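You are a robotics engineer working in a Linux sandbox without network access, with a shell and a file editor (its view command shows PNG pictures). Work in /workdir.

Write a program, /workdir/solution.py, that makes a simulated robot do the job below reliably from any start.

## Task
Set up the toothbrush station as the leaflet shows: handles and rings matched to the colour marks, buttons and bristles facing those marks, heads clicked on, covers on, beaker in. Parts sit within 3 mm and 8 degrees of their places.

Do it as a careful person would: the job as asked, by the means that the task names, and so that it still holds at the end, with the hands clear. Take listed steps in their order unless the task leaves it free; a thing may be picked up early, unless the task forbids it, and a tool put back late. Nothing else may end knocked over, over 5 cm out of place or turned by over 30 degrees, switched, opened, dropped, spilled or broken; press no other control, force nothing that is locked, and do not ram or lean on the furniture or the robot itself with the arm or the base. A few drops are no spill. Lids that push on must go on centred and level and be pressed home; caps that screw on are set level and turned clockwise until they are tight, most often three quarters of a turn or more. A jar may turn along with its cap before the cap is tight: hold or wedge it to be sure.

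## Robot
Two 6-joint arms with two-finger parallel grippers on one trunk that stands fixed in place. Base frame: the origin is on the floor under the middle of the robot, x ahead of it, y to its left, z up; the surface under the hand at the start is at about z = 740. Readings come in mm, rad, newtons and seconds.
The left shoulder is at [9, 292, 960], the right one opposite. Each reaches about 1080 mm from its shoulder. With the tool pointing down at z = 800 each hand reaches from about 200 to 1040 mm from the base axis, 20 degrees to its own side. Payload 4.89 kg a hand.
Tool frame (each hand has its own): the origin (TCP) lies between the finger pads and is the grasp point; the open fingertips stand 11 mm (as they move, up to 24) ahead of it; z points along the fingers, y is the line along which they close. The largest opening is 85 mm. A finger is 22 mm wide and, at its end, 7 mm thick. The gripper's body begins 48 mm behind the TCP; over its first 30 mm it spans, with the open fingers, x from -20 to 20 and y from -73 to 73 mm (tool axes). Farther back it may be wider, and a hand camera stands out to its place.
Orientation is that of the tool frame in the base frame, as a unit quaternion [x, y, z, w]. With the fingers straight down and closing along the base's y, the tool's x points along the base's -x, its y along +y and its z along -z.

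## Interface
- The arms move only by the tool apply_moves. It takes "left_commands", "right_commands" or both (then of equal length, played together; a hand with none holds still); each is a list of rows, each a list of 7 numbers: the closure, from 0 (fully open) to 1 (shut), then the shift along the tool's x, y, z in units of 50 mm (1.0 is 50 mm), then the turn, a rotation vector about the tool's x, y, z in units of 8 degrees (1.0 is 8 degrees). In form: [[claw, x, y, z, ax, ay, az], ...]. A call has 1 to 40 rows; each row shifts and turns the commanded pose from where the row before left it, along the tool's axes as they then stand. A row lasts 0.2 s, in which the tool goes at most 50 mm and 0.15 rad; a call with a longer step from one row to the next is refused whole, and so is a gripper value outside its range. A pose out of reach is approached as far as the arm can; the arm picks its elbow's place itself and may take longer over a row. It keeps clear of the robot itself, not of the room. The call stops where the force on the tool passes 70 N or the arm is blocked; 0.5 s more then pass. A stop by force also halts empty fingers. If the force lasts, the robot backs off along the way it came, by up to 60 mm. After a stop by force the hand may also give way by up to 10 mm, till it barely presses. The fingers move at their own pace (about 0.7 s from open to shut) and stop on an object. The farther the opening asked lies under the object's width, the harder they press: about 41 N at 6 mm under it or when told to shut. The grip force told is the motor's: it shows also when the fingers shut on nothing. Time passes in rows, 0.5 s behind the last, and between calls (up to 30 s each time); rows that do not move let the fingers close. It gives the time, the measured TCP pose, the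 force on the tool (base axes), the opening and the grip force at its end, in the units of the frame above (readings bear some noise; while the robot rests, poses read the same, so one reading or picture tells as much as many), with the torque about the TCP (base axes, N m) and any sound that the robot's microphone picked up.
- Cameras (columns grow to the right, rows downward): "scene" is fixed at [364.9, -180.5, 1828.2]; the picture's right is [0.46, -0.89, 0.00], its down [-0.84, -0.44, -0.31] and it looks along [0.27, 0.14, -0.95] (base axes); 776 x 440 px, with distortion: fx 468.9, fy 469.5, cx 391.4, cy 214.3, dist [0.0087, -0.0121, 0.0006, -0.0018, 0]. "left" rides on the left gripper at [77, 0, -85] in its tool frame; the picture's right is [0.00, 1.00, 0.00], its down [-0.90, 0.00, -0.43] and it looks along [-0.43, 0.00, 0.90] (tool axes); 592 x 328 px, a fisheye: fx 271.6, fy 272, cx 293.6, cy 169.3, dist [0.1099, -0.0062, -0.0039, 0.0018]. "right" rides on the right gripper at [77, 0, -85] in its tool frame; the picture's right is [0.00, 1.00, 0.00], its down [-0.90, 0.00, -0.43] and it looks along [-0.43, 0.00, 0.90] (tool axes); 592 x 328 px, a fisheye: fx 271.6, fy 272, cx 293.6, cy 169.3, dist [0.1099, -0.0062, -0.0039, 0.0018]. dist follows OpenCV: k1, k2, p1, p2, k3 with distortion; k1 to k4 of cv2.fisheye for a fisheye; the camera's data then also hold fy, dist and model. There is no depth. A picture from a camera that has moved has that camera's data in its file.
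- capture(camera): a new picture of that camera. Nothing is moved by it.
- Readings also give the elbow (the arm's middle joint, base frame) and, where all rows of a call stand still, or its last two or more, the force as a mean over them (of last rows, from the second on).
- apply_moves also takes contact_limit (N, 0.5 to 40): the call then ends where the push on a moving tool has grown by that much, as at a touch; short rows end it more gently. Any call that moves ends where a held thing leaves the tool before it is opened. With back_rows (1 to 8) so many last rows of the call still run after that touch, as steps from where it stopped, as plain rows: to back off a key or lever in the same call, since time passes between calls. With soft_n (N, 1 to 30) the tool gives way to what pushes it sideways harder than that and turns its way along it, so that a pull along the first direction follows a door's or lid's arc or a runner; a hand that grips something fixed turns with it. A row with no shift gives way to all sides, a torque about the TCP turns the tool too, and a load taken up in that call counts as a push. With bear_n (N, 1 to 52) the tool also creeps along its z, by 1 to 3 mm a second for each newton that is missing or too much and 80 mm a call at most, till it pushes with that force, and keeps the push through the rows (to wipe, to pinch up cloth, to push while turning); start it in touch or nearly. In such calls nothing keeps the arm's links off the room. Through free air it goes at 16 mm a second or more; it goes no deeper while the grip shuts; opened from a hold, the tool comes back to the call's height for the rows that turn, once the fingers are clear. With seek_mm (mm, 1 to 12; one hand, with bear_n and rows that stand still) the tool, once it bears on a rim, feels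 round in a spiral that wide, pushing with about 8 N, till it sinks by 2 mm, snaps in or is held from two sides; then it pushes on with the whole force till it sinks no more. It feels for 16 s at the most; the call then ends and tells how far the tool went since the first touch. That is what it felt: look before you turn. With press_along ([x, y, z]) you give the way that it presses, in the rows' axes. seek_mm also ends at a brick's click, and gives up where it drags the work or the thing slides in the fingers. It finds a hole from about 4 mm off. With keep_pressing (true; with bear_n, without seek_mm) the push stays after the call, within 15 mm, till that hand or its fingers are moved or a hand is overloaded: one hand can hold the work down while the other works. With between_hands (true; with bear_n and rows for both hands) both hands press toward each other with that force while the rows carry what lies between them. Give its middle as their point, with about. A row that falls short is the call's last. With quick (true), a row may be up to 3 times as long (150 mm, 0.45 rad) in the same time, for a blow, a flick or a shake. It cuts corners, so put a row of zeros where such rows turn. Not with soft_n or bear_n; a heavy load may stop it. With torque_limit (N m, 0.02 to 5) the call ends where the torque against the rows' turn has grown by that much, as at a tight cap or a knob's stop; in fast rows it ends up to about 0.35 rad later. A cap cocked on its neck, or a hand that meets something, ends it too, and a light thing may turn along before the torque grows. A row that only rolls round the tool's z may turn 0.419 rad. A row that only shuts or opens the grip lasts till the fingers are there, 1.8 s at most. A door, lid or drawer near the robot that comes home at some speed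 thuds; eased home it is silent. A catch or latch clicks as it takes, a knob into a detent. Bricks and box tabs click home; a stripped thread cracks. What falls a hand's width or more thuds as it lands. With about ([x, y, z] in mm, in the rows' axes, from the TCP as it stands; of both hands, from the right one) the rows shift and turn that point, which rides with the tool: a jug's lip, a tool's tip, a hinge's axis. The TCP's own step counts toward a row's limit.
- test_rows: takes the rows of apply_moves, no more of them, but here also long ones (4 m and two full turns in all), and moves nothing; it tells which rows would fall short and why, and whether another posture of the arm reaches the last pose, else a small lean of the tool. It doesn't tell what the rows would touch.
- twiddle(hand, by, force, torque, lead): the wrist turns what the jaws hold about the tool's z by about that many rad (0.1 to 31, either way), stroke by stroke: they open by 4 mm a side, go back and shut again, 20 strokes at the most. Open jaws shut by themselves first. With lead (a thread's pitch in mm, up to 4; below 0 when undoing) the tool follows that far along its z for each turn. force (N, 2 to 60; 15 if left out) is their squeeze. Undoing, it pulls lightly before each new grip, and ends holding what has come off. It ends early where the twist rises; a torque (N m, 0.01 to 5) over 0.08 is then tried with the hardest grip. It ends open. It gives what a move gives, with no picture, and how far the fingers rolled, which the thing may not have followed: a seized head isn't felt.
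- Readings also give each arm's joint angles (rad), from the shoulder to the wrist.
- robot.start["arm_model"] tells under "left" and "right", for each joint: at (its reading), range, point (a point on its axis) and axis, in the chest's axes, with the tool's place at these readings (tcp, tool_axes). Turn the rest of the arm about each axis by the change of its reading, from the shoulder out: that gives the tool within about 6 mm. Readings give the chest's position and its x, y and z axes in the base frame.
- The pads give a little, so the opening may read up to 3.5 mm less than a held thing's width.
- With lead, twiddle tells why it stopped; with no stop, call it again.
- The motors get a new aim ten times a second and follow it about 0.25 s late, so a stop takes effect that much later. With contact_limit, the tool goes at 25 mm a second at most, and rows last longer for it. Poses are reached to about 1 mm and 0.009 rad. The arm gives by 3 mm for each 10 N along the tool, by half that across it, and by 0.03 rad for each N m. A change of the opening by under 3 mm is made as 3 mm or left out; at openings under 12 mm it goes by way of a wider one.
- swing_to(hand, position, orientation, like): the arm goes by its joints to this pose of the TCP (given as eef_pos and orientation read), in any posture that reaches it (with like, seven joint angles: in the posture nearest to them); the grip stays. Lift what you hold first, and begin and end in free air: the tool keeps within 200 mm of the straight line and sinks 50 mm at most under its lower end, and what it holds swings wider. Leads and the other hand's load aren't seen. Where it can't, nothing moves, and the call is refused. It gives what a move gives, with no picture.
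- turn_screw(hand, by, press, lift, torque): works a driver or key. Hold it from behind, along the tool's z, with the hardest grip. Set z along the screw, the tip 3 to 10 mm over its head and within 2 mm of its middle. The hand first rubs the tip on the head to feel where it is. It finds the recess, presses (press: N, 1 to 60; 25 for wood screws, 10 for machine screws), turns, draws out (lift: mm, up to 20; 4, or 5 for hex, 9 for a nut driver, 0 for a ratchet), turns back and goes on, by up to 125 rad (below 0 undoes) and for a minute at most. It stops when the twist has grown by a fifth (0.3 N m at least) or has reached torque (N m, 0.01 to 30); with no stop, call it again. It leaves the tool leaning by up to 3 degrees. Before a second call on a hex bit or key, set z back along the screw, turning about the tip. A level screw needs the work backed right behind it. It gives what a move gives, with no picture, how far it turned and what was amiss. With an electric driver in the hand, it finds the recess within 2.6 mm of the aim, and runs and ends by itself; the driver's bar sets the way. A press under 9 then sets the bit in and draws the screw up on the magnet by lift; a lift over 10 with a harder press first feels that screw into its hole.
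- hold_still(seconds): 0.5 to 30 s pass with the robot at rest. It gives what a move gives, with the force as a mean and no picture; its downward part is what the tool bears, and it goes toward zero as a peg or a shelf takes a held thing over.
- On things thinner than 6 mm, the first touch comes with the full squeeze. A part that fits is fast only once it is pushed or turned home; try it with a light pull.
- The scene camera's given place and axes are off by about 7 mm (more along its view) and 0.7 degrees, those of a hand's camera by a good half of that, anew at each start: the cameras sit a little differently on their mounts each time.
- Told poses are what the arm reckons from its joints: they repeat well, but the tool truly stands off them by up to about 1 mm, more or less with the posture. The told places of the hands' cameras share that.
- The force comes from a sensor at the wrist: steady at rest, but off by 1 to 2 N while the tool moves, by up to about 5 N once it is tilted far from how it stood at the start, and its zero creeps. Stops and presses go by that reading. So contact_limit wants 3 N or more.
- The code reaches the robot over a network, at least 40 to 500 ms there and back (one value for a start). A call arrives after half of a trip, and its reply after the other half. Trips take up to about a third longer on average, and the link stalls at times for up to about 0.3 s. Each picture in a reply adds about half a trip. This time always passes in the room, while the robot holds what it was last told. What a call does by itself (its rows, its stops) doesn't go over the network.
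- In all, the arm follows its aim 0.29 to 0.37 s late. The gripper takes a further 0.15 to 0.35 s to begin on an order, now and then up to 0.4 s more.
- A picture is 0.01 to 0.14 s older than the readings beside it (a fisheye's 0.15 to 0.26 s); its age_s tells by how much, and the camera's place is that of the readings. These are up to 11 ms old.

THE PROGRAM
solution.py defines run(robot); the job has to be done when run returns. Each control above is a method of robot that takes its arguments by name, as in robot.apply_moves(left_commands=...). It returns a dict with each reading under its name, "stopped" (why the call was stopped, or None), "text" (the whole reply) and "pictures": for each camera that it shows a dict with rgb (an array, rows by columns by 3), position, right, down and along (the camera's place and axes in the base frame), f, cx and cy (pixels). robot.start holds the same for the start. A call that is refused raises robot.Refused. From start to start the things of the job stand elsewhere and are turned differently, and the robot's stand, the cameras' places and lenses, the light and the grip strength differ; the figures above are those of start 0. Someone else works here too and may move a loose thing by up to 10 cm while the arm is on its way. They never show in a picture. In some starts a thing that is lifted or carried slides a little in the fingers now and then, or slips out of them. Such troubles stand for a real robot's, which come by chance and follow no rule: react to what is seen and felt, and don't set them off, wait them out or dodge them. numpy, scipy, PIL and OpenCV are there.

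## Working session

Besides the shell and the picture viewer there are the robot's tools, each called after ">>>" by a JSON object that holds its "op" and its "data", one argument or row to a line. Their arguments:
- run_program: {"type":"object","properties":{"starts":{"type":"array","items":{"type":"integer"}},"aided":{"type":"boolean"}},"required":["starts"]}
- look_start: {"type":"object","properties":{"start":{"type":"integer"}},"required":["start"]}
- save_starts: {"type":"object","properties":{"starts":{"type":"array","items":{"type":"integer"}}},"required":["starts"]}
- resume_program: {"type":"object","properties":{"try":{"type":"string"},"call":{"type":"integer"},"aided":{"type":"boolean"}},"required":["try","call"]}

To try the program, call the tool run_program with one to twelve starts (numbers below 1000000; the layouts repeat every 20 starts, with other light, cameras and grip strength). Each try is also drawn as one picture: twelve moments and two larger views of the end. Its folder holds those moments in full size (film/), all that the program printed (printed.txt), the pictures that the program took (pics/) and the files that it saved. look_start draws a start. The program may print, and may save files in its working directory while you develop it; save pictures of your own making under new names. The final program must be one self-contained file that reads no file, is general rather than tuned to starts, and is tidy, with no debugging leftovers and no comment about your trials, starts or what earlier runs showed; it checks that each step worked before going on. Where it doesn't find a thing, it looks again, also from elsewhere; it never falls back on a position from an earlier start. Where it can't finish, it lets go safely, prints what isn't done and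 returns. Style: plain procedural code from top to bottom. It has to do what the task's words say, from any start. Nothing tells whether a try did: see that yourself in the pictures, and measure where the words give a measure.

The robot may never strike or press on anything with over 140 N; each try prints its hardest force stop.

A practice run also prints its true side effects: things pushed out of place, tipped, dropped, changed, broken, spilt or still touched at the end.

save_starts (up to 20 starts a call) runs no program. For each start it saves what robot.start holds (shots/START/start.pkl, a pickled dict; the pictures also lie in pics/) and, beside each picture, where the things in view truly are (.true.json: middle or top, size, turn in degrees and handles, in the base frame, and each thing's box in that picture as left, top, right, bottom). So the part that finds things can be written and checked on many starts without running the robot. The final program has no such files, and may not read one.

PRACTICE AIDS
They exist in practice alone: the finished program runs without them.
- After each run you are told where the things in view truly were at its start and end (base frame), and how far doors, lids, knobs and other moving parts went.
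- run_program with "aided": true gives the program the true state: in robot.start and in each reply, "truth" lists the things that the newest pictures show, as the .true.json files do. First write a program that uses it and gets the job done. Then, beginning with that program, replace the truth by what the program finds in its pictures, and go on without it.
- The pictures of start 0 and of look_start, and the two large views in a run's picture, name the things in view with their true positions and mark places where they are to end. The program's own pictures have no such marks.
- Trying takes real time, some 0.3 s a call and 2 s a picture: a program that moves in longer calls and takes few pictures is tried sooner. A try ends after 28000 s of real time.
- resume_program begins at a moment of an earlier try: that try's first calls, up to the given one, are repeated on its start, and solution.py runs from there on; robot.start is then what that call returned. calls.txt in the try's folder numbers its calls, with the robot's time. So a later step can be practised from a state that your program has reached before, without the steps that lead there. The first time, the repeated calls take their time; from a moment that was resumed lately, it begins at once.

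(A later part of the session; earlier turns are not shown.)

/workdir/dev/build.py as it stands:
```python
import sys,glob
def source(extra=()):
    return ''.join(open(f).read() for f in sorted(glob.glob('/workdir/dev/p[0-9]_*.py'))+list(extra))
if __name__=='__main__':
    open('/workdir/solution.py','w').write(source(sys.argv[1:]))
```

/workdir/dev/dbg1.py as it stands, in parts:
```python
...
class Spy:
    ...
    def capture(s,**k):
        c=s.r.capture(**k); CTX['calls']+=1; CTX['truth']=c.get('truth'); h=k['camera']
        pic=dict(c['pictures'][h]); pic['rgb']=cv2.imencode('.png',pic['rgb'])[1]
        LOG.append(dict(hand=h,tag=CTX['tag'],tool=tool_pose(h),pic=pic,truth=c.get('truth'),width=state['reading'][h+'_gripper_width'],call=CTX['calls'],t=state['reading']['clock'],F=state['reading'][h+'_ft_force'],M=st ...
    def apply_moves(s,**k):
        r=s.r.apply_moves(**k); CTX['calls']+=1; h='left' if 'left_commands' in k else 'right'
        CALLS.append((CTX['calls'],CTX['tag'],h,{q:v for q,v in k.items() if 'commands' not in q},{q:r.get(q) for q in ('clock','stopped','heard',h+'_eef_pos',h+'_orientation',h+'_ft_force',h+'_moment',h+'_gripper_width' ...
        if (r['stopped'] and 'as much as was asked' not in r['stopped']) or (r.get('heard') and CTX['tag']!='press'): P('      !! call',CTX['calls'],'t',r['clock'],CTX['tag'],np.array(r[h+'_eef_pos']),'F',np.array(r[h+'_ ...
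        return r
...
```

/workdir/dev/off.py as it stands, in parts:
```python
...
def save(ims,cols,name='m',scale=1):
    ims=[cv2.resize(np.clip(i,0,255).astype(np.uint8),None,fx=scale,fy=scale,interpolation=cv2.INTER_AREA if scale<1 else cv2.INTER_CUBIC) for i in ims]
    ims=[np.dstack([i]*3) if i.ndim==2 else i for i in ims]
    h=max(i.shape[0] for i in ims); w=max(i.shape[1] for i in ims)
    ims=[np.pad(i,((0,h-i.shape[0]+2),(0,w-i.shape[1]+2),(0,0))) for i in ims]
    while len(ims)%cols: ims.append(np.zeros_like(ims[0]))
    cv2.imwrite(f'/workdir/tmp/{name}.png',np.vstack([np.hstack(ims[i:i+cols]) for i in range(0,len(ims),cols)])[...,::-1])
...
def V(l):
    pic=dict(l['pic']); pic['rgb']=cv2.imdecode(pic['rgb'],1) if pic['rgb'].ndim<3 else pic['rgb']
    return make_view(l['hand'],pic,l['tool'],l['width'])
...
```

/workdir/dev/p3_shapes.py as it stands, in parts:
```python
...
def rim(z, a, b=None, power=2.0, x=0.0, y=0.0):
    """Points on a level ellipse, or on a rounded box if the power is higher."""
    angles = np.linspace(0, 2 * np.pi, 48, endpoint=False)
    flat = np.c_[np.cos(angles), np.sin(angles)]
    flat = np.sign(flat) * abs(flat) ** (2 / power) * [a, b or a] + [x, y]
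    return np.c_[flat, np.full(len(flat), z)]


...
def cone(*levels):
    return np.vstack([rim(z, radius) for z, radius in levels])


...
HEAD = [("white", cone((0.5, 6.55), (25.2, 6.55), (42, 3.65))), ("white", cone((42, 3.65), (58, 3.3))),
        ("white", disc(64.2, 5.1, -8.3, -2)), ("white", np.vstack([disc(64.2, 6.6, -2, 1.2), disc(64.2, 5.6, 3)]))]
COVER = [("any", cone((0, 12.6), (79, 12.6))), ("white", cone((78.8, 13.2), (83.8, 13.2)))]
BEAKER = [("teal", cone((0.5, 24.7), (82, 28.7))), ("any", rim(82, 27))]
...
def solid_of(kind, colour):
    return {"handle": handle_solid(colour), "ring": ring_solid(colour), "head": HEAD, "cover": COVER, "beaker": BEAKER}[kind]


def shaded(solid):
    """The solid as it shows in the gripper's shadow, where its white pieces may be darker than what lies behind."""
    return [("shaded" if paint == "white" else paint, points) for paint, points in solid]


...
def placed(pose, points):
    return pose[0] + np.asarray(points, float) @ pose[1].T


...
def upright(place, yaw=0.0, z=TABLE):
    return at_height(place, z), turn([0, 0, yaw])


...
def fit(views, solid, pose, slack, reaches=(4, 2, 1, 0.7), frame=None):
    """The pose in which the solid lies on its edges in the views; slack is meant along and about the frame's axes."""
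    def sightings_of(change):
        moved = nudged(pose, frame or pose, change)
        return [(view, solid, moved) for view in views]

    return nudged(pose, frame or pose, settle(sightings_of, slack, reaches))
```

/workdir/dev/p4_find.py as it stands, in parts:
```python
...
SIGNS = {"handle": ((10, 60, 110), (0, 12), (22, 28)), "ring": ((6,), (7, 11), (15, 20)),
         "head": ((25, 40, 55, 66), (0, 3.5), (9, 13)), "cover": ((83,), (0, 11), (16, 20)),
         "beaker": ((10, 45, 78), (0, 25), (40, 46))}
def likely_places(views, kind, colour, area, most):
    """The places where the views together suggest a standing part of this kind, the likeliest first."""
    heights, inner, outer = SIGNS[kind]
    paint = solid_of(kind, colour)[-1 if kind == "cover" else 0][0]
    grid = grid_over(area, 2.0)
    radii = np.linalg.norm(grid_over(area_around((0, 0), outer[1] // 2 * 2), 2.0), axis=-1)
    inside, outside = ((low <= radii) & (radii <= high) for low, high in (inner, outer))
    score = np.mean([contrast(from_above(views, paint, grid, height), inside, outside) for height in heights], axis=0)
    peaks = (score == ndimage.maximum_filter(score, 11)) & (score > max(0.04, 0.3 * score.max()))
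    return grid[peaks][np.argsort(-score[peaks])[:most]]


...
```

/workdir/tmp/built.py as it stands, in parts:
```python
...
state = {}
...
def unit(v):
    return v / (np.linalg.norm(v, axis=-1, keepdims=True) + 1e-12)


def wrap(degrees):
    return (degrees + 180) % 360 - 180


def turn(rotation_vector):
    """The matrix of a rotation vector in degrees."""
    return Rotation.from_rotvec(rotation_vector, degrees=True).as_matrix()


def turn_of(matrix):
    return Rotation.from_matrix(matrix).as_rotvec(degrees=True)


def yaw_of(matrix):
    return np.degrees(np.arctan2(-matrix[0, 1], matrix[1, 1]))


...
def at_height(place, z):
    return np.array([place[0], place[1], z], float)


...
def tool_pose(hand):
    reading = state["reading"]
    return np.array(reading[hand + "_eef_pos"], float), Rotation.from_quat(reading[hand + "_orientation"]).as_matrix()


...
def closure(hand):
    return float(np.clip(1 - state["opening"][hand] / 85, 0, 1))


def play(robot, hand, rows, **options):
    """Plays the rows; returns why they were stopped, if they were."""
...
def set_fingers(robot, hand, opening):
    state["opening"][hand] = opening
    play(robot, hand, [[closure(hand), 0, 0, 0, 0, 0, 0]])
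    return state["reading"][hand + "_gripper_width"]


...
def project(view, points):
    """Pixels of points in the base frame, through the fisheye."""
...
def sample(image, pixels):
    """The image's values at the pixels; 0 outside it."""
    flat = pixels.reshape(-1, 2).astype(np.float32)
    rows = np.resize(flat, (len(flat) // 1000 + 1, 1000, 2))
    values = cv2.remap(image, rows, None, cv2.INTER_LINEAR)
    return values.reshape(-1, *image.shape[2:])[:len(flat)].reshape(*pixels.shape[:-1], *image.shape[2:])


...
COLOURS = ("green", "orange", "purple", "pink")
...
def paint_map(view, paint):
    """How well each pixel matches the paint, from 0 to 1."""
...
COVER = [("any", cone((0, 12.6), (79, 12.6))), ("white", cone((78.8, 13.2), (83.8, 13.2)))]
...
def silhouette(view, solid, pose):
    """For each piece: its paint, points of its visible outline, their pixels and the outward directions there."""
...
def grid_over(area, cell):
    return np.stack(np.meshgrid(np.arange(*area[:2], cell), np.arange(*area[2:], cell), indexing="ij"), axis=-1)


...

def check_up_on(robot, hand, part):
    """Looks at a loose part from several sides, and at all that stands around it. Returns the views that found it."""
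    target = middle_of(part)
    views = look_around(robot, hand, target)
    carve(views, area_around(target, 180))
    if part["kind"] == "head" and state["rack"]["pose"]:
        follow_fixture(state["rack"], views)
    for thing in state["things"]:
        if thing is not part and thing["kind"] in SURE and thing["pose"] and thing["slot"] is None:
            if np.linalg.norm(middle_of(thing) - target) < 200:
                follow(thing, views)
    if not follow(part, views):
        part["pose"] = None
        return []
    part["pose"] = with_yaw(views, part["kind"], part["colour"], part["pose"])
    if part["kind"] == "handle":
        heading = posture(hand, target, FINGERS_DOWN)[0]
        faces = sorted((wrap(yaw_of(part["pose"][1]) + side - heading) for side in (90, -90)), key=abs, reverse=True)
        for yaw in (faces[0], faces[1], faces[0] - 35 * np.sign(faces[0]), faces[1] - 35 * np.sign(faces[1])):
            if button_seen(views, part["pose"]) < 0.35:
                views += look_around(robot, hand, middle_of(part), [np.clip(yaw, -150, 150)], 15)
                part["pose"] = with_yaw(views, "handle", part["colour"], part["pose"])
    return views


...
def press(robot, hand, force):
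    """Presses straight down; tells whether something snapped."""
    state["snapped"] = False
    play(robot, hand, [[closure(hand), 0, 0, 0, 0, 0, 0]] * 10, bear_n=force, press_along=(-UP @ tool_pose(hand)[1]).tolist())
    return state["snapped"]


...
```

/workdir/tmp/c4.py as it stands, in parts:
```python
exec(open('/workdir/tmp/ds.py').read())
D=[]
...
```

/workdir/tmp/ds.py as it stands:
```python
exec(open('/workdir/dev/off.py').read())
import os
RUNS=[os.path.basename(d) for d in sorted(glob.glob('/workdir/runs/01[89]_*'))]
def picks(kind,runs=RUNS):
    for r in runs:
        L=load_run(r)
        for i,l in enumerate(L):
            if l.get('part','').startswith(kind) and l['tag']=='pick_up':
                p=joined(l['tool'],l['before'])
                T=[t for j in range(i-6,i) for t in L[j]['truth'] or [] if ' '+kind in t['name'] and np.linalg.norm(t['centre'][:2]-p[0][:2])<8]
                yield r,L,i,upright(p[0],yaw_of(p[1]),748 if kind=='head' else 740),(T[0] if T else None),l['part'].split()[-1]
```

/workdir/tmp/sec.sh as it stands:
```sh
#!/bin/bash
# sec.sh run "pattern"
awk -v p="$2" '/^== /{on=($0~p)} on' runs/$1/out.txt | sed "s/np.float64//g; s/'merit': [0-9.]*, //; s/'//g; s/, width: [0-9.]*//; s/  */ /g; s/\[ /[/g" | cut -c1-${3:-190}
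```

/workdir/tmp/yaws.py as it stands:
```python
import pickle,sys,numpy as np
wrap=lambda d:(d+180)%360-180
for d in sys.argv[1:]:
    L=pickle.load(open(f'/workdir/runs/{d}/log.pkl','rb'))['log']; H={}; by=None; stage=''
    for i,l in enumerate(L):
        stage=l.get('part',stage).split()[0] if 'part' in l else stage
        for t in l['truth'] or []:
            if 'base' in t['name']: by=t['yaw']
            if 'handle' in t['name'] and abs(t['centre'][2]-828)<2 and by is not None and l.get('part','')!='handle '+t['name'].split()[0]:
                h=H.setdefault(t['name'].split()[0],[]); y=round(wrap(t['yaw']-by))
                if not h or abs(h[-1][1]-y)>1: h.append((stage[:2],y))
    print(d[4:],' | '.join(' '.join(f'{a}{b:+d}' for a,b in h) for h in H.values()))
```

View /workdir/tmp/m.png

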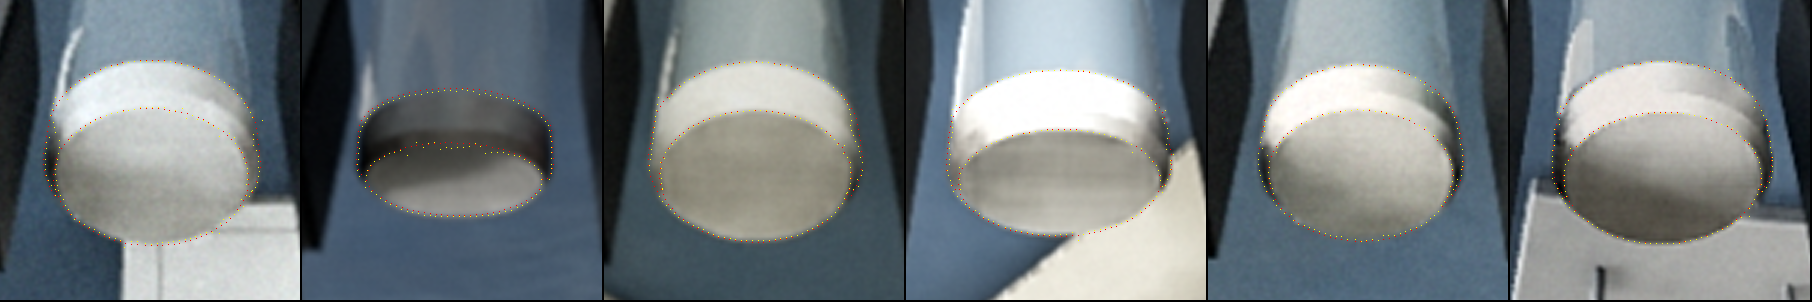

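```bash
cd /workdir && python3 - <<'EOF'
s=open('dev/p3_shapes.py').read()
s=s.replace('''COVER = [("any", cone((0, 12.6), (79, 12.6))), ("white", cone((78.8, 13.2), (83.8, 13.2)))]''','''COVER = [("clear", cone((0, 12.9), (79, 12.9))), ("white", cone((78.6, 13.25), (83.1, 13.25), (85.3, 11.7))), ("any", rim(85.3, 11.7))]''')
open('dev/p3_shapes.py','w').write(s)
s=open('dev/p4_find.py').read()
s=s.replace('''solid_of(kind, colour)[-1 if kind == "cover" else 0][0]''','''solid_of(kind, colour)[1 if kind == "cover" else 0][0]''').replace('"cover": ((83,)','"cover": ((84,)')
open('dev/p4_find.py','w').write(s)
EOF
cat > tmp/c5.py <<'EOF'
exec(open('/workdir/tmp/ds.py').read())
R=[]
for r,L,i,p,t,c in picks('handle'):
    if not t: continue
    p=upright(p[0],t['yaw'])
    j=i-1
    while L[j]['tag'] in('pick_up','check_up_on') and j>i-12:
        view=V(L[j]); j-=1
        for side in (1,-1):
            facing = -side * unit(view["place"] - placed(p, [0, 0, 70])) @ p[1][:, 1]
            spots = [[(x, -14 * side, z) for x in (-9.5, 0, 9.5)] for z in (30, 46, 56, 71, 86, 102)]
            pixels = project(view, placed(p, spots))
            if facing > 0.1 and sample(view["free"], pixels).min() > 0.5:
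                white = np.log(sample(paint_map(view, "white"), pixels) + 0.03)
                bar = min(white[1:3, 1]) - max(white[0, 1], white[3, 1], white[1:3, ::2].min())
                button = white[4, 1] - max(white[3, 1], white[5, 1], white[4, ::2].min())
                col=sample(paint_map(view,c),pixels)
                R.append((side,facing,bar,button,col[[1,2,4],1].min(),COLOURS.index(c),int(r[9:]),j+1))
R=np.array(R)
for side in (1,-1):
  for lo,hi in((.1,.2),(.2,.3),(.3,.45),(.45,1)):
    m=(R[:,0]==side)&(R[:,1]>lo)&(R[:,1]<=hi); mx=R[m,2:4].max(1)
    print(side,lo,m.sum(),'max(bar,button) pct',np.percentile(mx,[0,5,25,50,75,95,100]),'blank',((mx<.08)&(R[m,4]>.6)).sum())
print(R[(R[:,0]==1)&(R[:,1]>.2)&(R[:,2:4].max(1)<.12)])
print(R[(R[:,0]==-1)&(R[:,2:4].max(1)>.1)])
EOF
python3 tmp/c5.py
cat > tmp/c6.py <<'EOF'
exec(open('/workdir/tmp/ds.py').read())
E=[]
for r,L,i,p,t,c in picks('head'):
    if not t: continue
    vs=[V(L[j]) for j in range(i-6,i+1)]; S=shaded(HEAD); e=[]
    ty=[x['yaw'] for j in (i-6,i-1,i) for x in L[j]['truth'] if 'head' in x['name'] and np.linalg.norm(x['centre'][:2]-p[0][:2])<8]
    for sel in (vs[:3],vs[:6],vs[3:5],vs[3:6],vs[:5]):
        q=fit(sel,S,p,(2,2,0,0,0,10),(2,1,.7,.5,.5)); e.append(wrap(yaw_of(q[1])-t['yaw']))
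    E.append(e); print(r,i,'logged %.1f'%wrap(yaw_of(p[1])-t['yaw']),np.array(e),ty) if abs(np.array(e)).max()>3.5 else 0
E=np.array(E); print(len(E),E.mean(0),E.std(0),abs(E).max(0))
EOF
python3 tmp/c6.py
```

```text
1 0.1 6 max(bar,button) pct [0.55 0.57 0.63 0.67 0.72 0.91 0.98] blank 0
1 0.2 8 max(bar,button) pct [0.09 0.14 0.38 0.7  0.98 1.15 1.22] blank 0
1 0.3 22 max(bar,button) pct [0.11 0.24 0.46 0.96 1.15 1.28 1.3 ] blank 0
1 0.45 41 max(bar,button) pct [0.13 0.3  0.63 1.24 1.36 1.47 1.48] blank 0
-1 0.1 14 max(bar,button) pct [-0.09 -0.08 -0.03 -0.02  0.03  0.05  0.06] blank 8
-1 0.2 11 max(bar,button) pct [-0.09 -0.07 -0.02 -0.01  0.01  0.03  0.04] blank 10
-1 0.3 21 max(bar,button) pct [-0.11 -0.09 -0.05 -0.02  0.    0.02  0.07] blank 19
-1 0.45 35 max(bar,button) pct [-0.2  -0.11 -0.05 -0.02 -0.    0.02  0.03] blank 34
[[ 1.    0.34  0.08  0.11  0.    3.   13.   50.  ]
 [ 1.    0.29  0.06  0.09  0.    3.   13.   48.  ]]
[]
018_start2 133 logged -2.0 [2.02 4.73 0.81 3.59 2.29] [-58.0, -58.0, -58.0]
018_start2 147 logged -2.3 [ 0.35 -0.78  3.73 -0.79  3.86] [-123.0, -123.0, -120.0]
018_start4 135 logged 1.0 [-4.68  1.58  6.69 -1.97  7.18] [-84.0, -84.0, -87.0]
018_start5 158 logged -2.2 [-4.65  0.61  2.93  0.57 -1.45] [-74.0, -74.0, -74.0]
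019_start11 149 logged -1.7 [-5.14 -1.63 -0.94 -2.77 -0.98] [-134.0, -134.0, -134.0]
019_start13 162 logged 2.2 [-5.02  2.83  5.02  2.88  5.  ] [-130.0, -130.0, -130.0]
019_start6 163 logged 1.8 [-3.93  1.88  4.15  2.16  3.85] [-127.0, -127.0, -127.0]
019_start7 134 logged -7.0 [-8.63 -7.47 -4.65 -7.52 -4.32] [-60.0, -60.0, -60.0]
019_start7 147 logged -0.3 [-4.1  -0.14 -0.59  0.13 -1.52] [-124.0, -124.0, -124.0]
019_start8 146 logged -2.5 [-4.49 -1.66 -1.51 -2.17 -2.31] []
019_start8 174 logged -5.0 [-4.98 -4.97 -0.19 -5.08 -1.6 ] [-103.0, -103.0, -103.0]
019_start9 137 logged 0.9 [0.24 0.91 0.88 1.12 5.39] [-75.0, -75.0, -76.0]
019_start9 150 logged -0.5 [-4.16 -1.88 -1.78 -1.26 -2.05] [-140.0, -140.0, -140.0]
30 [-2.08 -0.36  0.89 -0.45  0.47] [2.6  2.28 2.26 2.23 2.6 ] [8.63 7.47 6.69 7.52 7.18]
```

```bash
cd /workdir && cat > tmp/c7.py <<'EOF'
exec(open('/workdir/tmp/ds.py').read())
ims=[]
for r,L,i,p,t,c in picks('head',['018_start4','019_start7','019_start8','019_start13']):
    if (r,i) not in (('018_start4',135),('019_start7',134),('019_start8',174),('019_start13',162)): continue
    vs=[V(L[j]) for j in range(i-6,i)]; S=shaded(HEAD)
    q=fit(vs[3:],S,upright(p[0],t['yaw'],748),(2,2,0,0,0,0),(2,1,.7))
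    for v in vs:
        c=project(v,placed(q,[0,-2,62])); d=np.linalg.norm(placed(q,[0,-2,62])-v['place']); sc=d/272*10
        M=np.array([[sc,0,-c[0]*sc+140],[0,sc,-c[1]*sc+140]]); im=cv2.warpAffine(255*(v['rgb']/255)**.8,M,(280,280),flags=cv2.INTER_CUBIC)
        for _,_,px,_ in silhouette(v,S,q):
            for u in px: cv2.circle(im,tuple((M@[*u,1]).round().astype(int).tolist()),1,(255,0,0),-1)
        ims.append(im)
save(ims,6)
EOF
python3 tmp/c7.py
```

```text
(no output)
```

View /workdir/tmp/m.png

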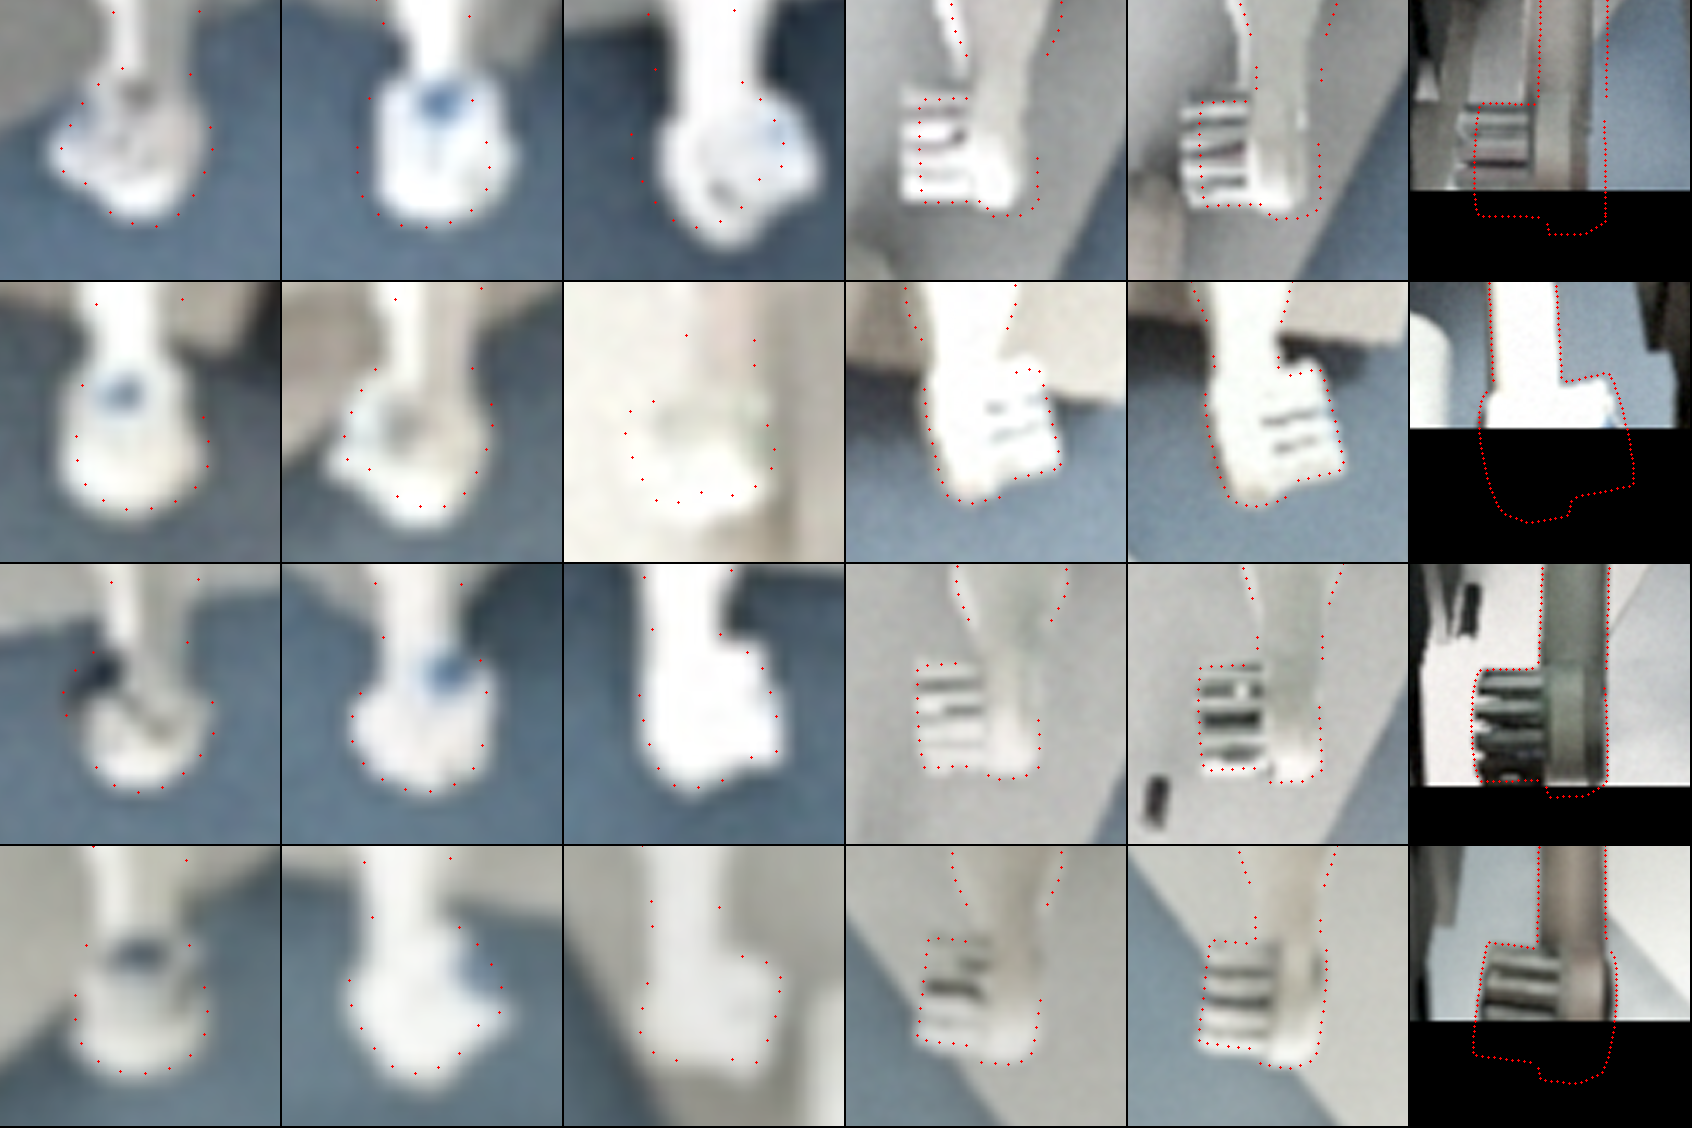

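```bash
cd /workdir && cat > tmp/c8.py <<'EOF'
exec(open('/workdir/tmp/ds.py').read())
D=[]
for r,L,i,p,t,c in picks('head'):
    if not t: continue
    vs=[V(L[j]) for j in range(i-6,i)]; S=shaded(HEAD)
    q=fit(vs,S,p,(3,3,0,0,0,5),(4,3,2,1,.7)); q=fit(vs[3:],S,q,(2,2,0,0,0,0),(2,1,.7))
    D.append((r,i,[{k:v[k] for k in v if k!='maps'} for v in vs[3:]],q,t['yaw']))
pickle.dump(D,open('/workdir/tmp/heads.pkl','wb'))
EOF
python3 tmp/c8.py
cat > tmp/c9.py <<'EOF'
exec(open('/workdir/dev/off.py').read())
D=pickle.load(open('/workdir/tmp/heads.pkl','rb'))
def tensor(v,q,half=6.5,y0=-7.4,y1=-3.0,sig=1.5,pw=1.0):
    g=grid_over((-half-1,half+1.01,y0-1,y1+1.01),0.2); pts=placed(q,np.dstack([g,np.full(g.shape[:2],64.2)]))
    px=project(v,pts); free=sample(v['free'],px); im=sample(v['rgb'],px)@[.3,.55,.15]
    gx,gy=(ndimage.gaussian_filter(im,sig,order=o)[5:-5,5:-5] for o in((1,0),(0,1))); w=ndimage.minimum_filter(free,9)[5:-5,5:-5]>.99
    z=(gx+1j*gy); m=abs(z)+1e-9
    return (z/m)[w],m[w]
def est(vs,q,width=15,pw=2,**k):
    z,m=map(np.concatenate,zip(*[tensor(v,q,**k) for v in vs])); a=(np.degrees(np.angle(z))+90)%180-90; c=0
    for _ in range(8):
        w=m**pw*np.exp(-.5*((a-c)/width)**2); c=(w@a)/(w.sum()+1e-9)
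    return c
for name,sel in (('0',[0]),('1',[1]),('2',[2]),('01',[0,1]),('012',[0,1,2])):
  for k in (dict(),dict(pw=1),dict(width=8),dict(width=25),dict(half=8),dict(y0=-7,y1=-3.5),dict(sig=2.2)):
    e=np.array([wrap(yaw_of(q[1])+est([vs[j] for j in sel],q,**k)-ty) for r,i,vs,q,ty in D]); print(name,k,'%.2f %.2f %.2f'%(e.mean(),e.std(),abs(e).max()))
e=np.array([wrap(yaw_of(q[1])-ty) for r,i,vs,q,ty in D]); print(e.mean(),e.std(),abs(e).max())
print(np.array([[wrap(yaw_of(q[1])+est([vs[j]],q)-ty) for j in range(3)]+[wrap(yaw_of(q[1])-ty)] for r,i,vs,q,ty in D]).T.round(1))
EOF
python3 tmp/c9.py
```

```text
0 {} -0.91 2.24 6.37
0 {'pw': 1} -0.81 2.20 6.44
0 {'width': 8} -1.08 2.36 6.54
0 {'width': 25} -0.86 2.27 6.64
0 {'half': 8} -0.93 2.31 7.29
0 {'y0': -7, 'y1': -3.5} -1.00 2.09 6.07
0 {'sig': 2.2} -1.13 2.50 8.13
1 {} -0.51 1.30 3.48
1 {'pw': 1} -0.56 1.46 4.15
1 {'width': 8} -0.79 1.20 3.42
1 {'width': 25} -0.28 1.51 3.58
1 {'half': 8} -0.53 1.13 3.43
1 {'y0': -7, 'y1': -3.5} -0.67 1.55 4.98
1 {'sig': 2.2} -0.57 1.41 4.62
2 {} 0.99 11.12 59.32
2 {'pw': 1} 1.11 10.98 58.62
2 {'width': 8} -1.30 2.82 9.52
2 {'width': 25} -0.25 13.26 59.21
2 {'half': 8} -1.05 2.48 6.94
2 {'y0': -7, 'y1': -3.5} -0.89 2.45 7.71
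2 {'sig': 2.2} 1.30 11.15 59.13
01 {} -0.61 1.16 3.01
01 {'pw': 1} -0.57 1.23 3.18
01 {'width': 8} -0.91 1.28 3.69
01 {'width': 25} -0.42 1.20 2.77
01 {'half': 8} -0.63 1.04 3.07
01 {'y0': -7, 'y1': -3.5} -0.73 1.23 3.79
01 {'sig': 2.2} -0.74 1.25 3.16
012 {} -0.68 1.30 4.78
012 {'pw': 1} -0.66 1.39 5.09
012 {'width': 8} -0.91 1.34 4.62
012 {'width': 25} -0.54 1.32 4.18
012 {'half': 8} -0.72 1.06 2.88
012 {'y0': -7, 'y1': -3.5} -0.80 1.32 4.66
012 {'sig': 2.2} -0.73 1.41 4.85
-0.22346282453843286 2.3208665820294527 7.876684912736835
[[-1.6 -1.7 -4.6 -1.9  1.7 -0.6  0.2  0.5 -0.6 -2.1  0.7 -0.9  0.4  0.2  3.1 -1.9 -0.6 -4.9  1.2 -2.2  1.7  0.3 -4.5  0.9 -2.6 -0.9 -6.4 -1.   3.3 -2.8]
 [-1.2  0.7 -0.2 -0.5  0.3 -0.2  0.8 -0.2 -1.4  1.7 -1.2  0.1  0.7 -0.2 -3.5 -3.2 -0.4 -1.   0.7  1.1  0.7  1.6 -0.6 -0.4 -1.  -0.9 -1.9 -0.7 -2.8 -2.5]
 [-0.6 -0.2  3.4 -1.2  3.  -2.7 -1.4 -0.9 -1.1  1.3  0.9  1.8  1.1  0.3 -3.5 -7.1 -5.7 -2.8 -1.8 -0.1 -1.2  2.   1.6 59.3 -4.7 -0.2  0.1 -3.9 -0.5 -5.3]
 [ 2.4  1.2  0.9 -1.3  3.  -1.  -1.9  1.1  0.8  2.9  0.4  1.5  0.5  0.1  0.5 -3.3 -1.7 -1.7  0.9  2.8 -0.4  0.6  2.  -7.9 -0.3 -1.7 -1.1 -5.2  0.9 -1.8]]
```

```bash
cd /workdir && bash tmp/sec.sh 019_start10 "install head" | head -24; python3 - <<'EOF'
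import pickle
D=pickle.load(open('/workdir/runs/019_start10/log.pkl','rb'))
for c in D['calls']:
    if c[1] in('press','lower_into_place','click_home') and 285<c[0]<335: print(c[0],c[1],c[2],c[3],{k[-8:]:v for k,v in c[4].items() if 'pos' in k or 'ft_' in k or k=='heard' or 'moment' in k})
EOF
sed -n 305,312p runs/019_start10/calls.txt | cut -c1-150
```

```text
== install head slot 0 call 283 t 562.80 [638.6 -280.7 748. ] right
 check #128 3 err[0.2 -0.2 0. ] yaw+2 ag 0.64 
 pick #132 [0.1 -0.4 31.2] w 13.70 38.90 err[0.5 0.2 0. ] yaw+0 [180, 180, 0] clear 8.94
 goal [-0.7 0.2 0. ] base err[-0.1 -0.1 0. ] yaw+0
 lowered #136 True 14.00
 press 28 True F 27.50 z 912.40
 placed #138 0.03 err[-0.2 -0.2 -0. ] yaw+0
 -> True
== install head slot 1 call 313 t 634.10 [639.8 -336. 748. ] right
 check #141 3 ag 0.63 
 pick #145 [0. -0.2 32.8] w 13.70 39.10 [180, 180, 0] clear 8.94
 goal [0.3 0.7 0. ] base err[0.4 0.5 0. ] yaw-0
 lowered #149 True 14.60
 press 28 False F 26.60 z 919.30
 press 35 True F 33.40 z 912.40
 placed #151 1.17 
 -> True
== install head slot 2 call 344 t 700.50 [640.2 -390.9 748. ] right
 check #154 3 ag 0.60 
 pick #158 [-0.5 0.5 31.2] w 13.70 39.00 [0, 0, 0] clear 8.94
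 goal [-0. -0.8 0. ] base err[0.4 0.2 0. ] yaw+0
 lowered #162 True 14.81
 press 28 False F 27.60 z 917.90
 press 35 True F 34.80 z 912.50
306 lower_into_place right {'contact_limit': 5} {'heard': None, '_eef_pos': [624.5, -96.2, 937.6], 'ft_force': [-0.6, -0.1, 0.6], 't_moment': [0.0, -0.08, 0.01]}
307 lower_into_place right {'contact_limit': 4} {'heard': None, '_eef_pos': [624.4, -97.4, 926.2], 'ft_force': [-0.5, 0.5, -0.3], 't_moment': [-0.06, -0.07, 0.04]}
309 press right {'bear_n': 28, 'press_along': [0.007934341722579983, -0.0010157877003706228, 0.9999680066866027]} {'heard': 'snap', '_eef_pos': [626.5, -96.8, 912.4], 'ft_force': [-3.3, -0.7, 27.5], 't_moment': [-0.13, 0.14, 0.03]}
310 click_home right {} {'heard': None, '_eef_pos': [626.1, -96.7, 911.4], 'ft_force': [-1.0, 0.4, 0.0], 't_moment': [-0.07, -0.13, 0.03]}
305 620.9 s capture
306 623.4 s apply_moves
307 626.2 s apply_moves
308 626.3 s capture
309 629.5 s apply_moves
310 631.3 s apply_moves
311 631.5 s capture
312 634.1 s apply_moves
```

```bash
cd /workdir && cat > dev/t_key.py <<'EOF'

_f=open('out.txt','w')
def P(*a): _f.write(' '.join(str(np.round(x,2)) if isinstance(x,(np.ndarray,float)) else str(x) for x in a)+'\n'); _f.flush()
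def rep(robot,tag):
    hand='right'; r=state['reading']; p=tool_pose(hand)
    T=[t for t in robot.capture(camera=hand)['truth'] if np.linalg.norm(np.array(t['centre'])[:2]-p[0][:2])<15]
    P(tag,p[0],'yaw',yaw_of(p[1]),'F',r[hand+'_ft_force'],'M',r[hand+'_moment'],'w',r[hand+'_gripper_width'],r.get('heard'),(r['stopped'] or '')[:40],[(t['name'][-6:],t['centre'][2],t['yaw']) for t in T])
def run(robot):
    import pickle
    s=robot.start; robot_start=pickle.load(open('/workdir/shots/0/start.pkl','rb')) if False else None
    hand='right'
    state.update(reading=robot.apply_moves(right_commands=[[1,0,0,0,0,0,0]]),opening={'left':85.,'right':0.},shoulder={'left':np.array([60,420,1123.]),'right':np.array([60,-420,1123.])})
    p,a=tool_pose(hand); rep(robot,'start')
    def go(z,yaw,**k):
        q,b=tool_pose(hand); sw=turn_of(b.T@turn([0,0,yaw])@a); n=int(max(abs(sw).max()/3,abs(z-q[2])/3))+1
        play(robot,hand,[[closure(hand),*(b.T@(at_height(p,z)-q)/50/n).tolist(),*(sw/8/n).tolist()]]*n+[[closure(hand),0,0,0,0,0,0]]*3,**k)
    for yaw in (45,30,20,12):
        go(p[2]+2,yaw); sn=press(robot,hand,28) or press(robot,hand,35); rep(robot,'pressed %d %s'%(yaw,sn))
        if sn: break
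    set_fingers(robot,hand,28); rep(robot,'open'); set_fingers(robot,hand,0); p=tool_pose(hand)[0]
    for d in (-5,-10,-15,-20,-30):
        go(p[2],yaw+d,torque_limit=0.5); rep(robot,'twist %d'%d)
    set_fingers(robot,hand,28); rep(robot,'open')
EOF
python3 dev/build.py dev/t_key.py
```

```text
(no output)
```

>>> {"op": "resume_program", "data": {
  "try": "019_start10",
  "call": 308,
  "aided": true
}}

```text
start 10: the program ran to its end; ended at 680 s after 33 calls; force stops 0; side effects: none; picture: runs/021_start10/film.png
truly, at the start (base frame, mm): charging base middle [513.0, -67.0, 757.0], turned 165.0 degrees; green brush handle middle [739.0, 468.0, 814.0], turned -98.0 degrees; green ring middle [519.0, 466.0, 744.0], turned 118.0 degrees; clear brush cover middle [715.0, -206.0, 782.0], turned -2.0 degrees; orange brush handle middle [847.0, 362.0, 814.0], turned -137.0 degrees; orange ring middle [720.0, -70.0, 744.0], turned 12.0 degrees; clear brush cover middle [765.0, -139.0, 782.0], turned 31.0 degrees; purple brush handle middle [710.0, -12.0, 814.0], turned -153.0 degrees; purple ring middle [581.0, 230.0, 744.0], turned 36.0 degrees; clear brush cover middle [749.0, -385.0, 782.0], turned -137.0 degrees; pink brush handle middle [775.0, 302.0, 814.0], turned -128.0 degrees; pink ring middle [430.0, 377.0, 744.0], turned 124.0 degrees; clear brush cover middle [559.0, -226.0, 782.0], turned 134.0 degrees; teal rinse beaker middle [604.0, 90.0, 781.0], turned 167.0 degrees; brush head middle [637.0, -226.0, 783.0], turned -64.0 degrees; brush head middle [638.0, -280.0, 783.0], turned -129.0 degrees
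truly, at the end (base frame, mm): charging base middle [513.0, -67.0, 757.0], turned 165.0 degrees; green brush handle middle [625.0, -97.0, 828.0], turned 156.0 degrees; green ring middle [624.0, -97.0, 876.0], turned 91.0 degrees; clear brush cover middle [715.0, -206.0, 782.0], turned -2.0 degrees; orange brush handle middle [571.0, -83.0, 828.0], turned 166.0 degrees; orange ring middle [571.0, -83.0, 876.0], turned 43.0 degrees; clear brush cover middle [765.0, -139.0, 782.0], turned 31.0 degrees; purple brush handle middle [518.0, -68.0, 828.0], turned 166.0 degrees; purple ring middle [518.0, -67.0, 876.0], turned 21.0 degrees; clear brush cover middle [749.0, -385.0, 782.0], turned -137.0 degrees; pink brush handle middle [465.0, -54.0, 828.0], turned 166.0 degrees; pink ring middle [465.0, -54.0, 876.0], turned 108.0 degrees; clear brush cover middle [559.0, -226.0, 782.0], turned 134.0 degrees; teal rinse beaker middle [604.0, 90.0, 781.0], turned 167.0 degrees; brush head middle [637.0, -226.0, 783.0], turned -64.0 degrees; brush head middle [625.0, -96.0, 916.0], turned 155.0 degrees
```

```bash
cd /workdir && cat runs/021_start10/out.txt | sed "s/  */ /g; s/'//g" | cut -c1-260
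```

```text
start [624.6 -97.6 926.2] yaw -14.59 F [-0.4, 0.7, -0.4] M [-0.11, -0.04, 0.04] w 13.7 None [(handle, 829.0, 167.0), (n ring, 876.0, 102.0), (h head, 930.0, 165.0)]
pressed 45 False [626.1 -96.5 911.9] yaw 30.27 F [-3.0, -0.1, 33.5] M [-0.17, 0.07, 0.0] w 13.7 None [(handle, 828.0, 174.0), (n ring, 876.0, 109.0), (h head, 916.0, -150.0)]
pressed 30 False [624.4 -97.5 911.7] yaw 15.87 F [-1.5, -0.3, 36.1] M [-0.22, 0.03, 0.01] w 13.7 None [(handle, 828.0, 163.0), (n ring, 876.0, 98.0), (h head, 916.0, -165.0)]
pressed 20 False [625. -97.4 911.7] yaw 5.39 F [-1.0, -0.1, 34.5] M [-0.22, 0.0, 0.03] w 13.7 None [(handle, 828.0, 156.0), (n ring, 876.0, 91.0), (h head, 916.0, -175.0)]
pressed 12 False [625.2 -97.3 911.7] yaw -2.86 F [-0.6, 0.3, 34.1] M [-0.25, -0.13, 0.02] w 13.7 None [(handle, 828.0, 156.0), (n ring, 876.0, 91.0), (h head, 916.0, 176.0)]
open [624.7 -97.4 911.9] yaw -2.86 F [-0.8, 0.7, 0.3] M [-0.1, -0.12, 0.03] w 27.7 None [(handle, 828.0, 156.0), (n ring, 876.0, 91.0), (h head, 916.0, 176.0)]
twist -5 [625.3 -97.4 911.6] yaw -7.22 F [-1.0, 0.0, 33.1] M [-0.22, -0.04, 0.06] w 13.7 snap [(handle, 828.0, 155.0), (n ring, 876.0, 90.0), (h head, 916.0, 173.0)]
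twist -10 [625. -97.7 911.3] yaw -12.74 F [0.3, 0.3, 30.6] M [-0.23, -0.19, 0.07] w 13.7 None [(handle, 828.0, 155.0), (n ring, 876.0, 90.0), (h head, 916.0, 171.0)]
twist -15 [624.9 -96.7 911.2] yaw -17.61 F [0.5, 0.4, 30.8] M [-0.24, -0.27, 0.06] w 13.7 None [(handle, 828.0, 155.0), (n ring, 876.0, 90.0), (h head, 916.0, 168.0)]
twist -20 [624.4 -97.2 911.1] yaw -22.84 F [0.5, 1.5, 28.5] M [-0.15, -0.27, 0.07] w 13.7 None [(handle, 828.0, 155.0), (n ring, 876.0, 90.0), (h head, 916.0, 164.0)]
twist -30 [624.7 -97.1 911.1] yaw -32.16 F [0.3, 1.3, 27.0] M [-0.22, -0.16, 0.07] w 13.7 None [(handle, 828.0, 155.0), (n ring, 876.0, 90.0), (h head, 916.0, 155.0)]
open [624.5 -97.3 910.3] yaw -32.16 F [-0.7, 0.4, 1.0] M [-0.07, -0.09, 0.03] w 28.5 None [(handle, 828.0, 156.0), (n ring, 876.0, 91.0), (h head, 916.0, 155.0)]
```

```bash
cd /workdir
python3 tmp/yaws.py $(cd runs; ls -d 018_* 019_*); bash tmp/sec.sh 019_start11 "install head" | head -22
```

```text
start0 ha+1 | ha+2 | ha-1 | ha+0
start1 ha+0 | ha+2 | ha+176 | ha+2
start2 ha+1 | ha+2 he-2 | ha-1 | ha+0
start3 ha+3 | ha+1 | ha+1 | ha+1 be-3
start4 ha-1 | ha-3 | ha-5 | ha-2
start5 ha-1 | ha-3 be-6 | ha-3 | ha-1
start10 ha+1 | ha+1 | ha+1 | ha+2
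start11 ha+2 | ha+1 he+5 | ha-1 | ha+0
start12 ha+1 | ha+1 | ha+0 | ha+2
start13 ha-1 | ha+0 | ha+0 | ha+178
start6 ha+0 | ha+0 | ha-1 | ha+1
start7 ha+1 | ha+1 | ha-1 | ha+2
start8 ha+0 | ha-1 | ha-1 | ha-1
start9 ha+0 | ha+0 | ha+3 | ha-1
== install head slot 2 call 289 t 544.20 [645.4 -191.9 748. ] left
 check #132 3 err[0.9 -0.6 0. ] yaw-3 ag 0.48 
 pick #136 [0.3 -0.2 31.3] w 13.30 40.10 err[-0.9 -0.8 0. ] yaw-4 truetilt2 [345, 345, 0] clear 8.94
 held #137 [0.9 0.2 30.7] moved [0.6 0.4 -0.6] [-0.4 1.7 -21.9] ag 0.42 err[-2.3 -0.8 -0.1] yaw+18 truetilt2 tilt 2 w 13.30
 held #138 [2.3 0.5 33.3] moved [1.4 0.3 2.6] [1.9 3.8 21.7] ag 0.50 err[-3.1 0.2 2.8] yaw-4 truetilt3 tilt 4 w 13.30
 held #139 [2.3 0.5 33.3] moved [-0. 0. -0.] [0. 0. -0.] ag 0.53 err[-2.6 0.2 2.4] yaw-4 truetilt5 tilt 0 w 13.30
 goal [-1.1 0.7 0. ] base err[0.7 0. 0. ] yaw-0
 held #140 [2.3 0.5 33.3] moved [0. -0. 0.] [0. -0. 0.] ag 0.47 err[-2.5 0.1 2.3] yaw-4 truetilt5 tilt 0 w 13.30
 lowered #140 True 12.94
 press 28 False F 25.00 z 918.30
 press 35 True F 35.60 z 911.60
 placed #142 1.96 err[-0.3 1. -0. ] yaw-6
 -> True
== install head slot 3 call 321 t 617.70 [642.4 -246.9 748. ] left
 check #145 3 err[1. -0.1 -0. ] yaw-6 ag 0.51 
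 pick #149 [-0.5 0.9 31.8] w 13.60 40.00 err[-0.7 -0.8 0. ] yaw-2 [0, 0, 0] clear 8.94
 goal [-1.1 -0.4 0. ] base err[0.8 -0.1 0. ] yaw-0
 lowered #153 True 14.20
 press 28 True F 27.70 z 912.70
 placed #155 -0.04 err[0.4 -0.6 -0. ] yaw-2
 -> True
== install head slot 1 call 351 t 680.60 [638.6 -301.6 748. ] right
```

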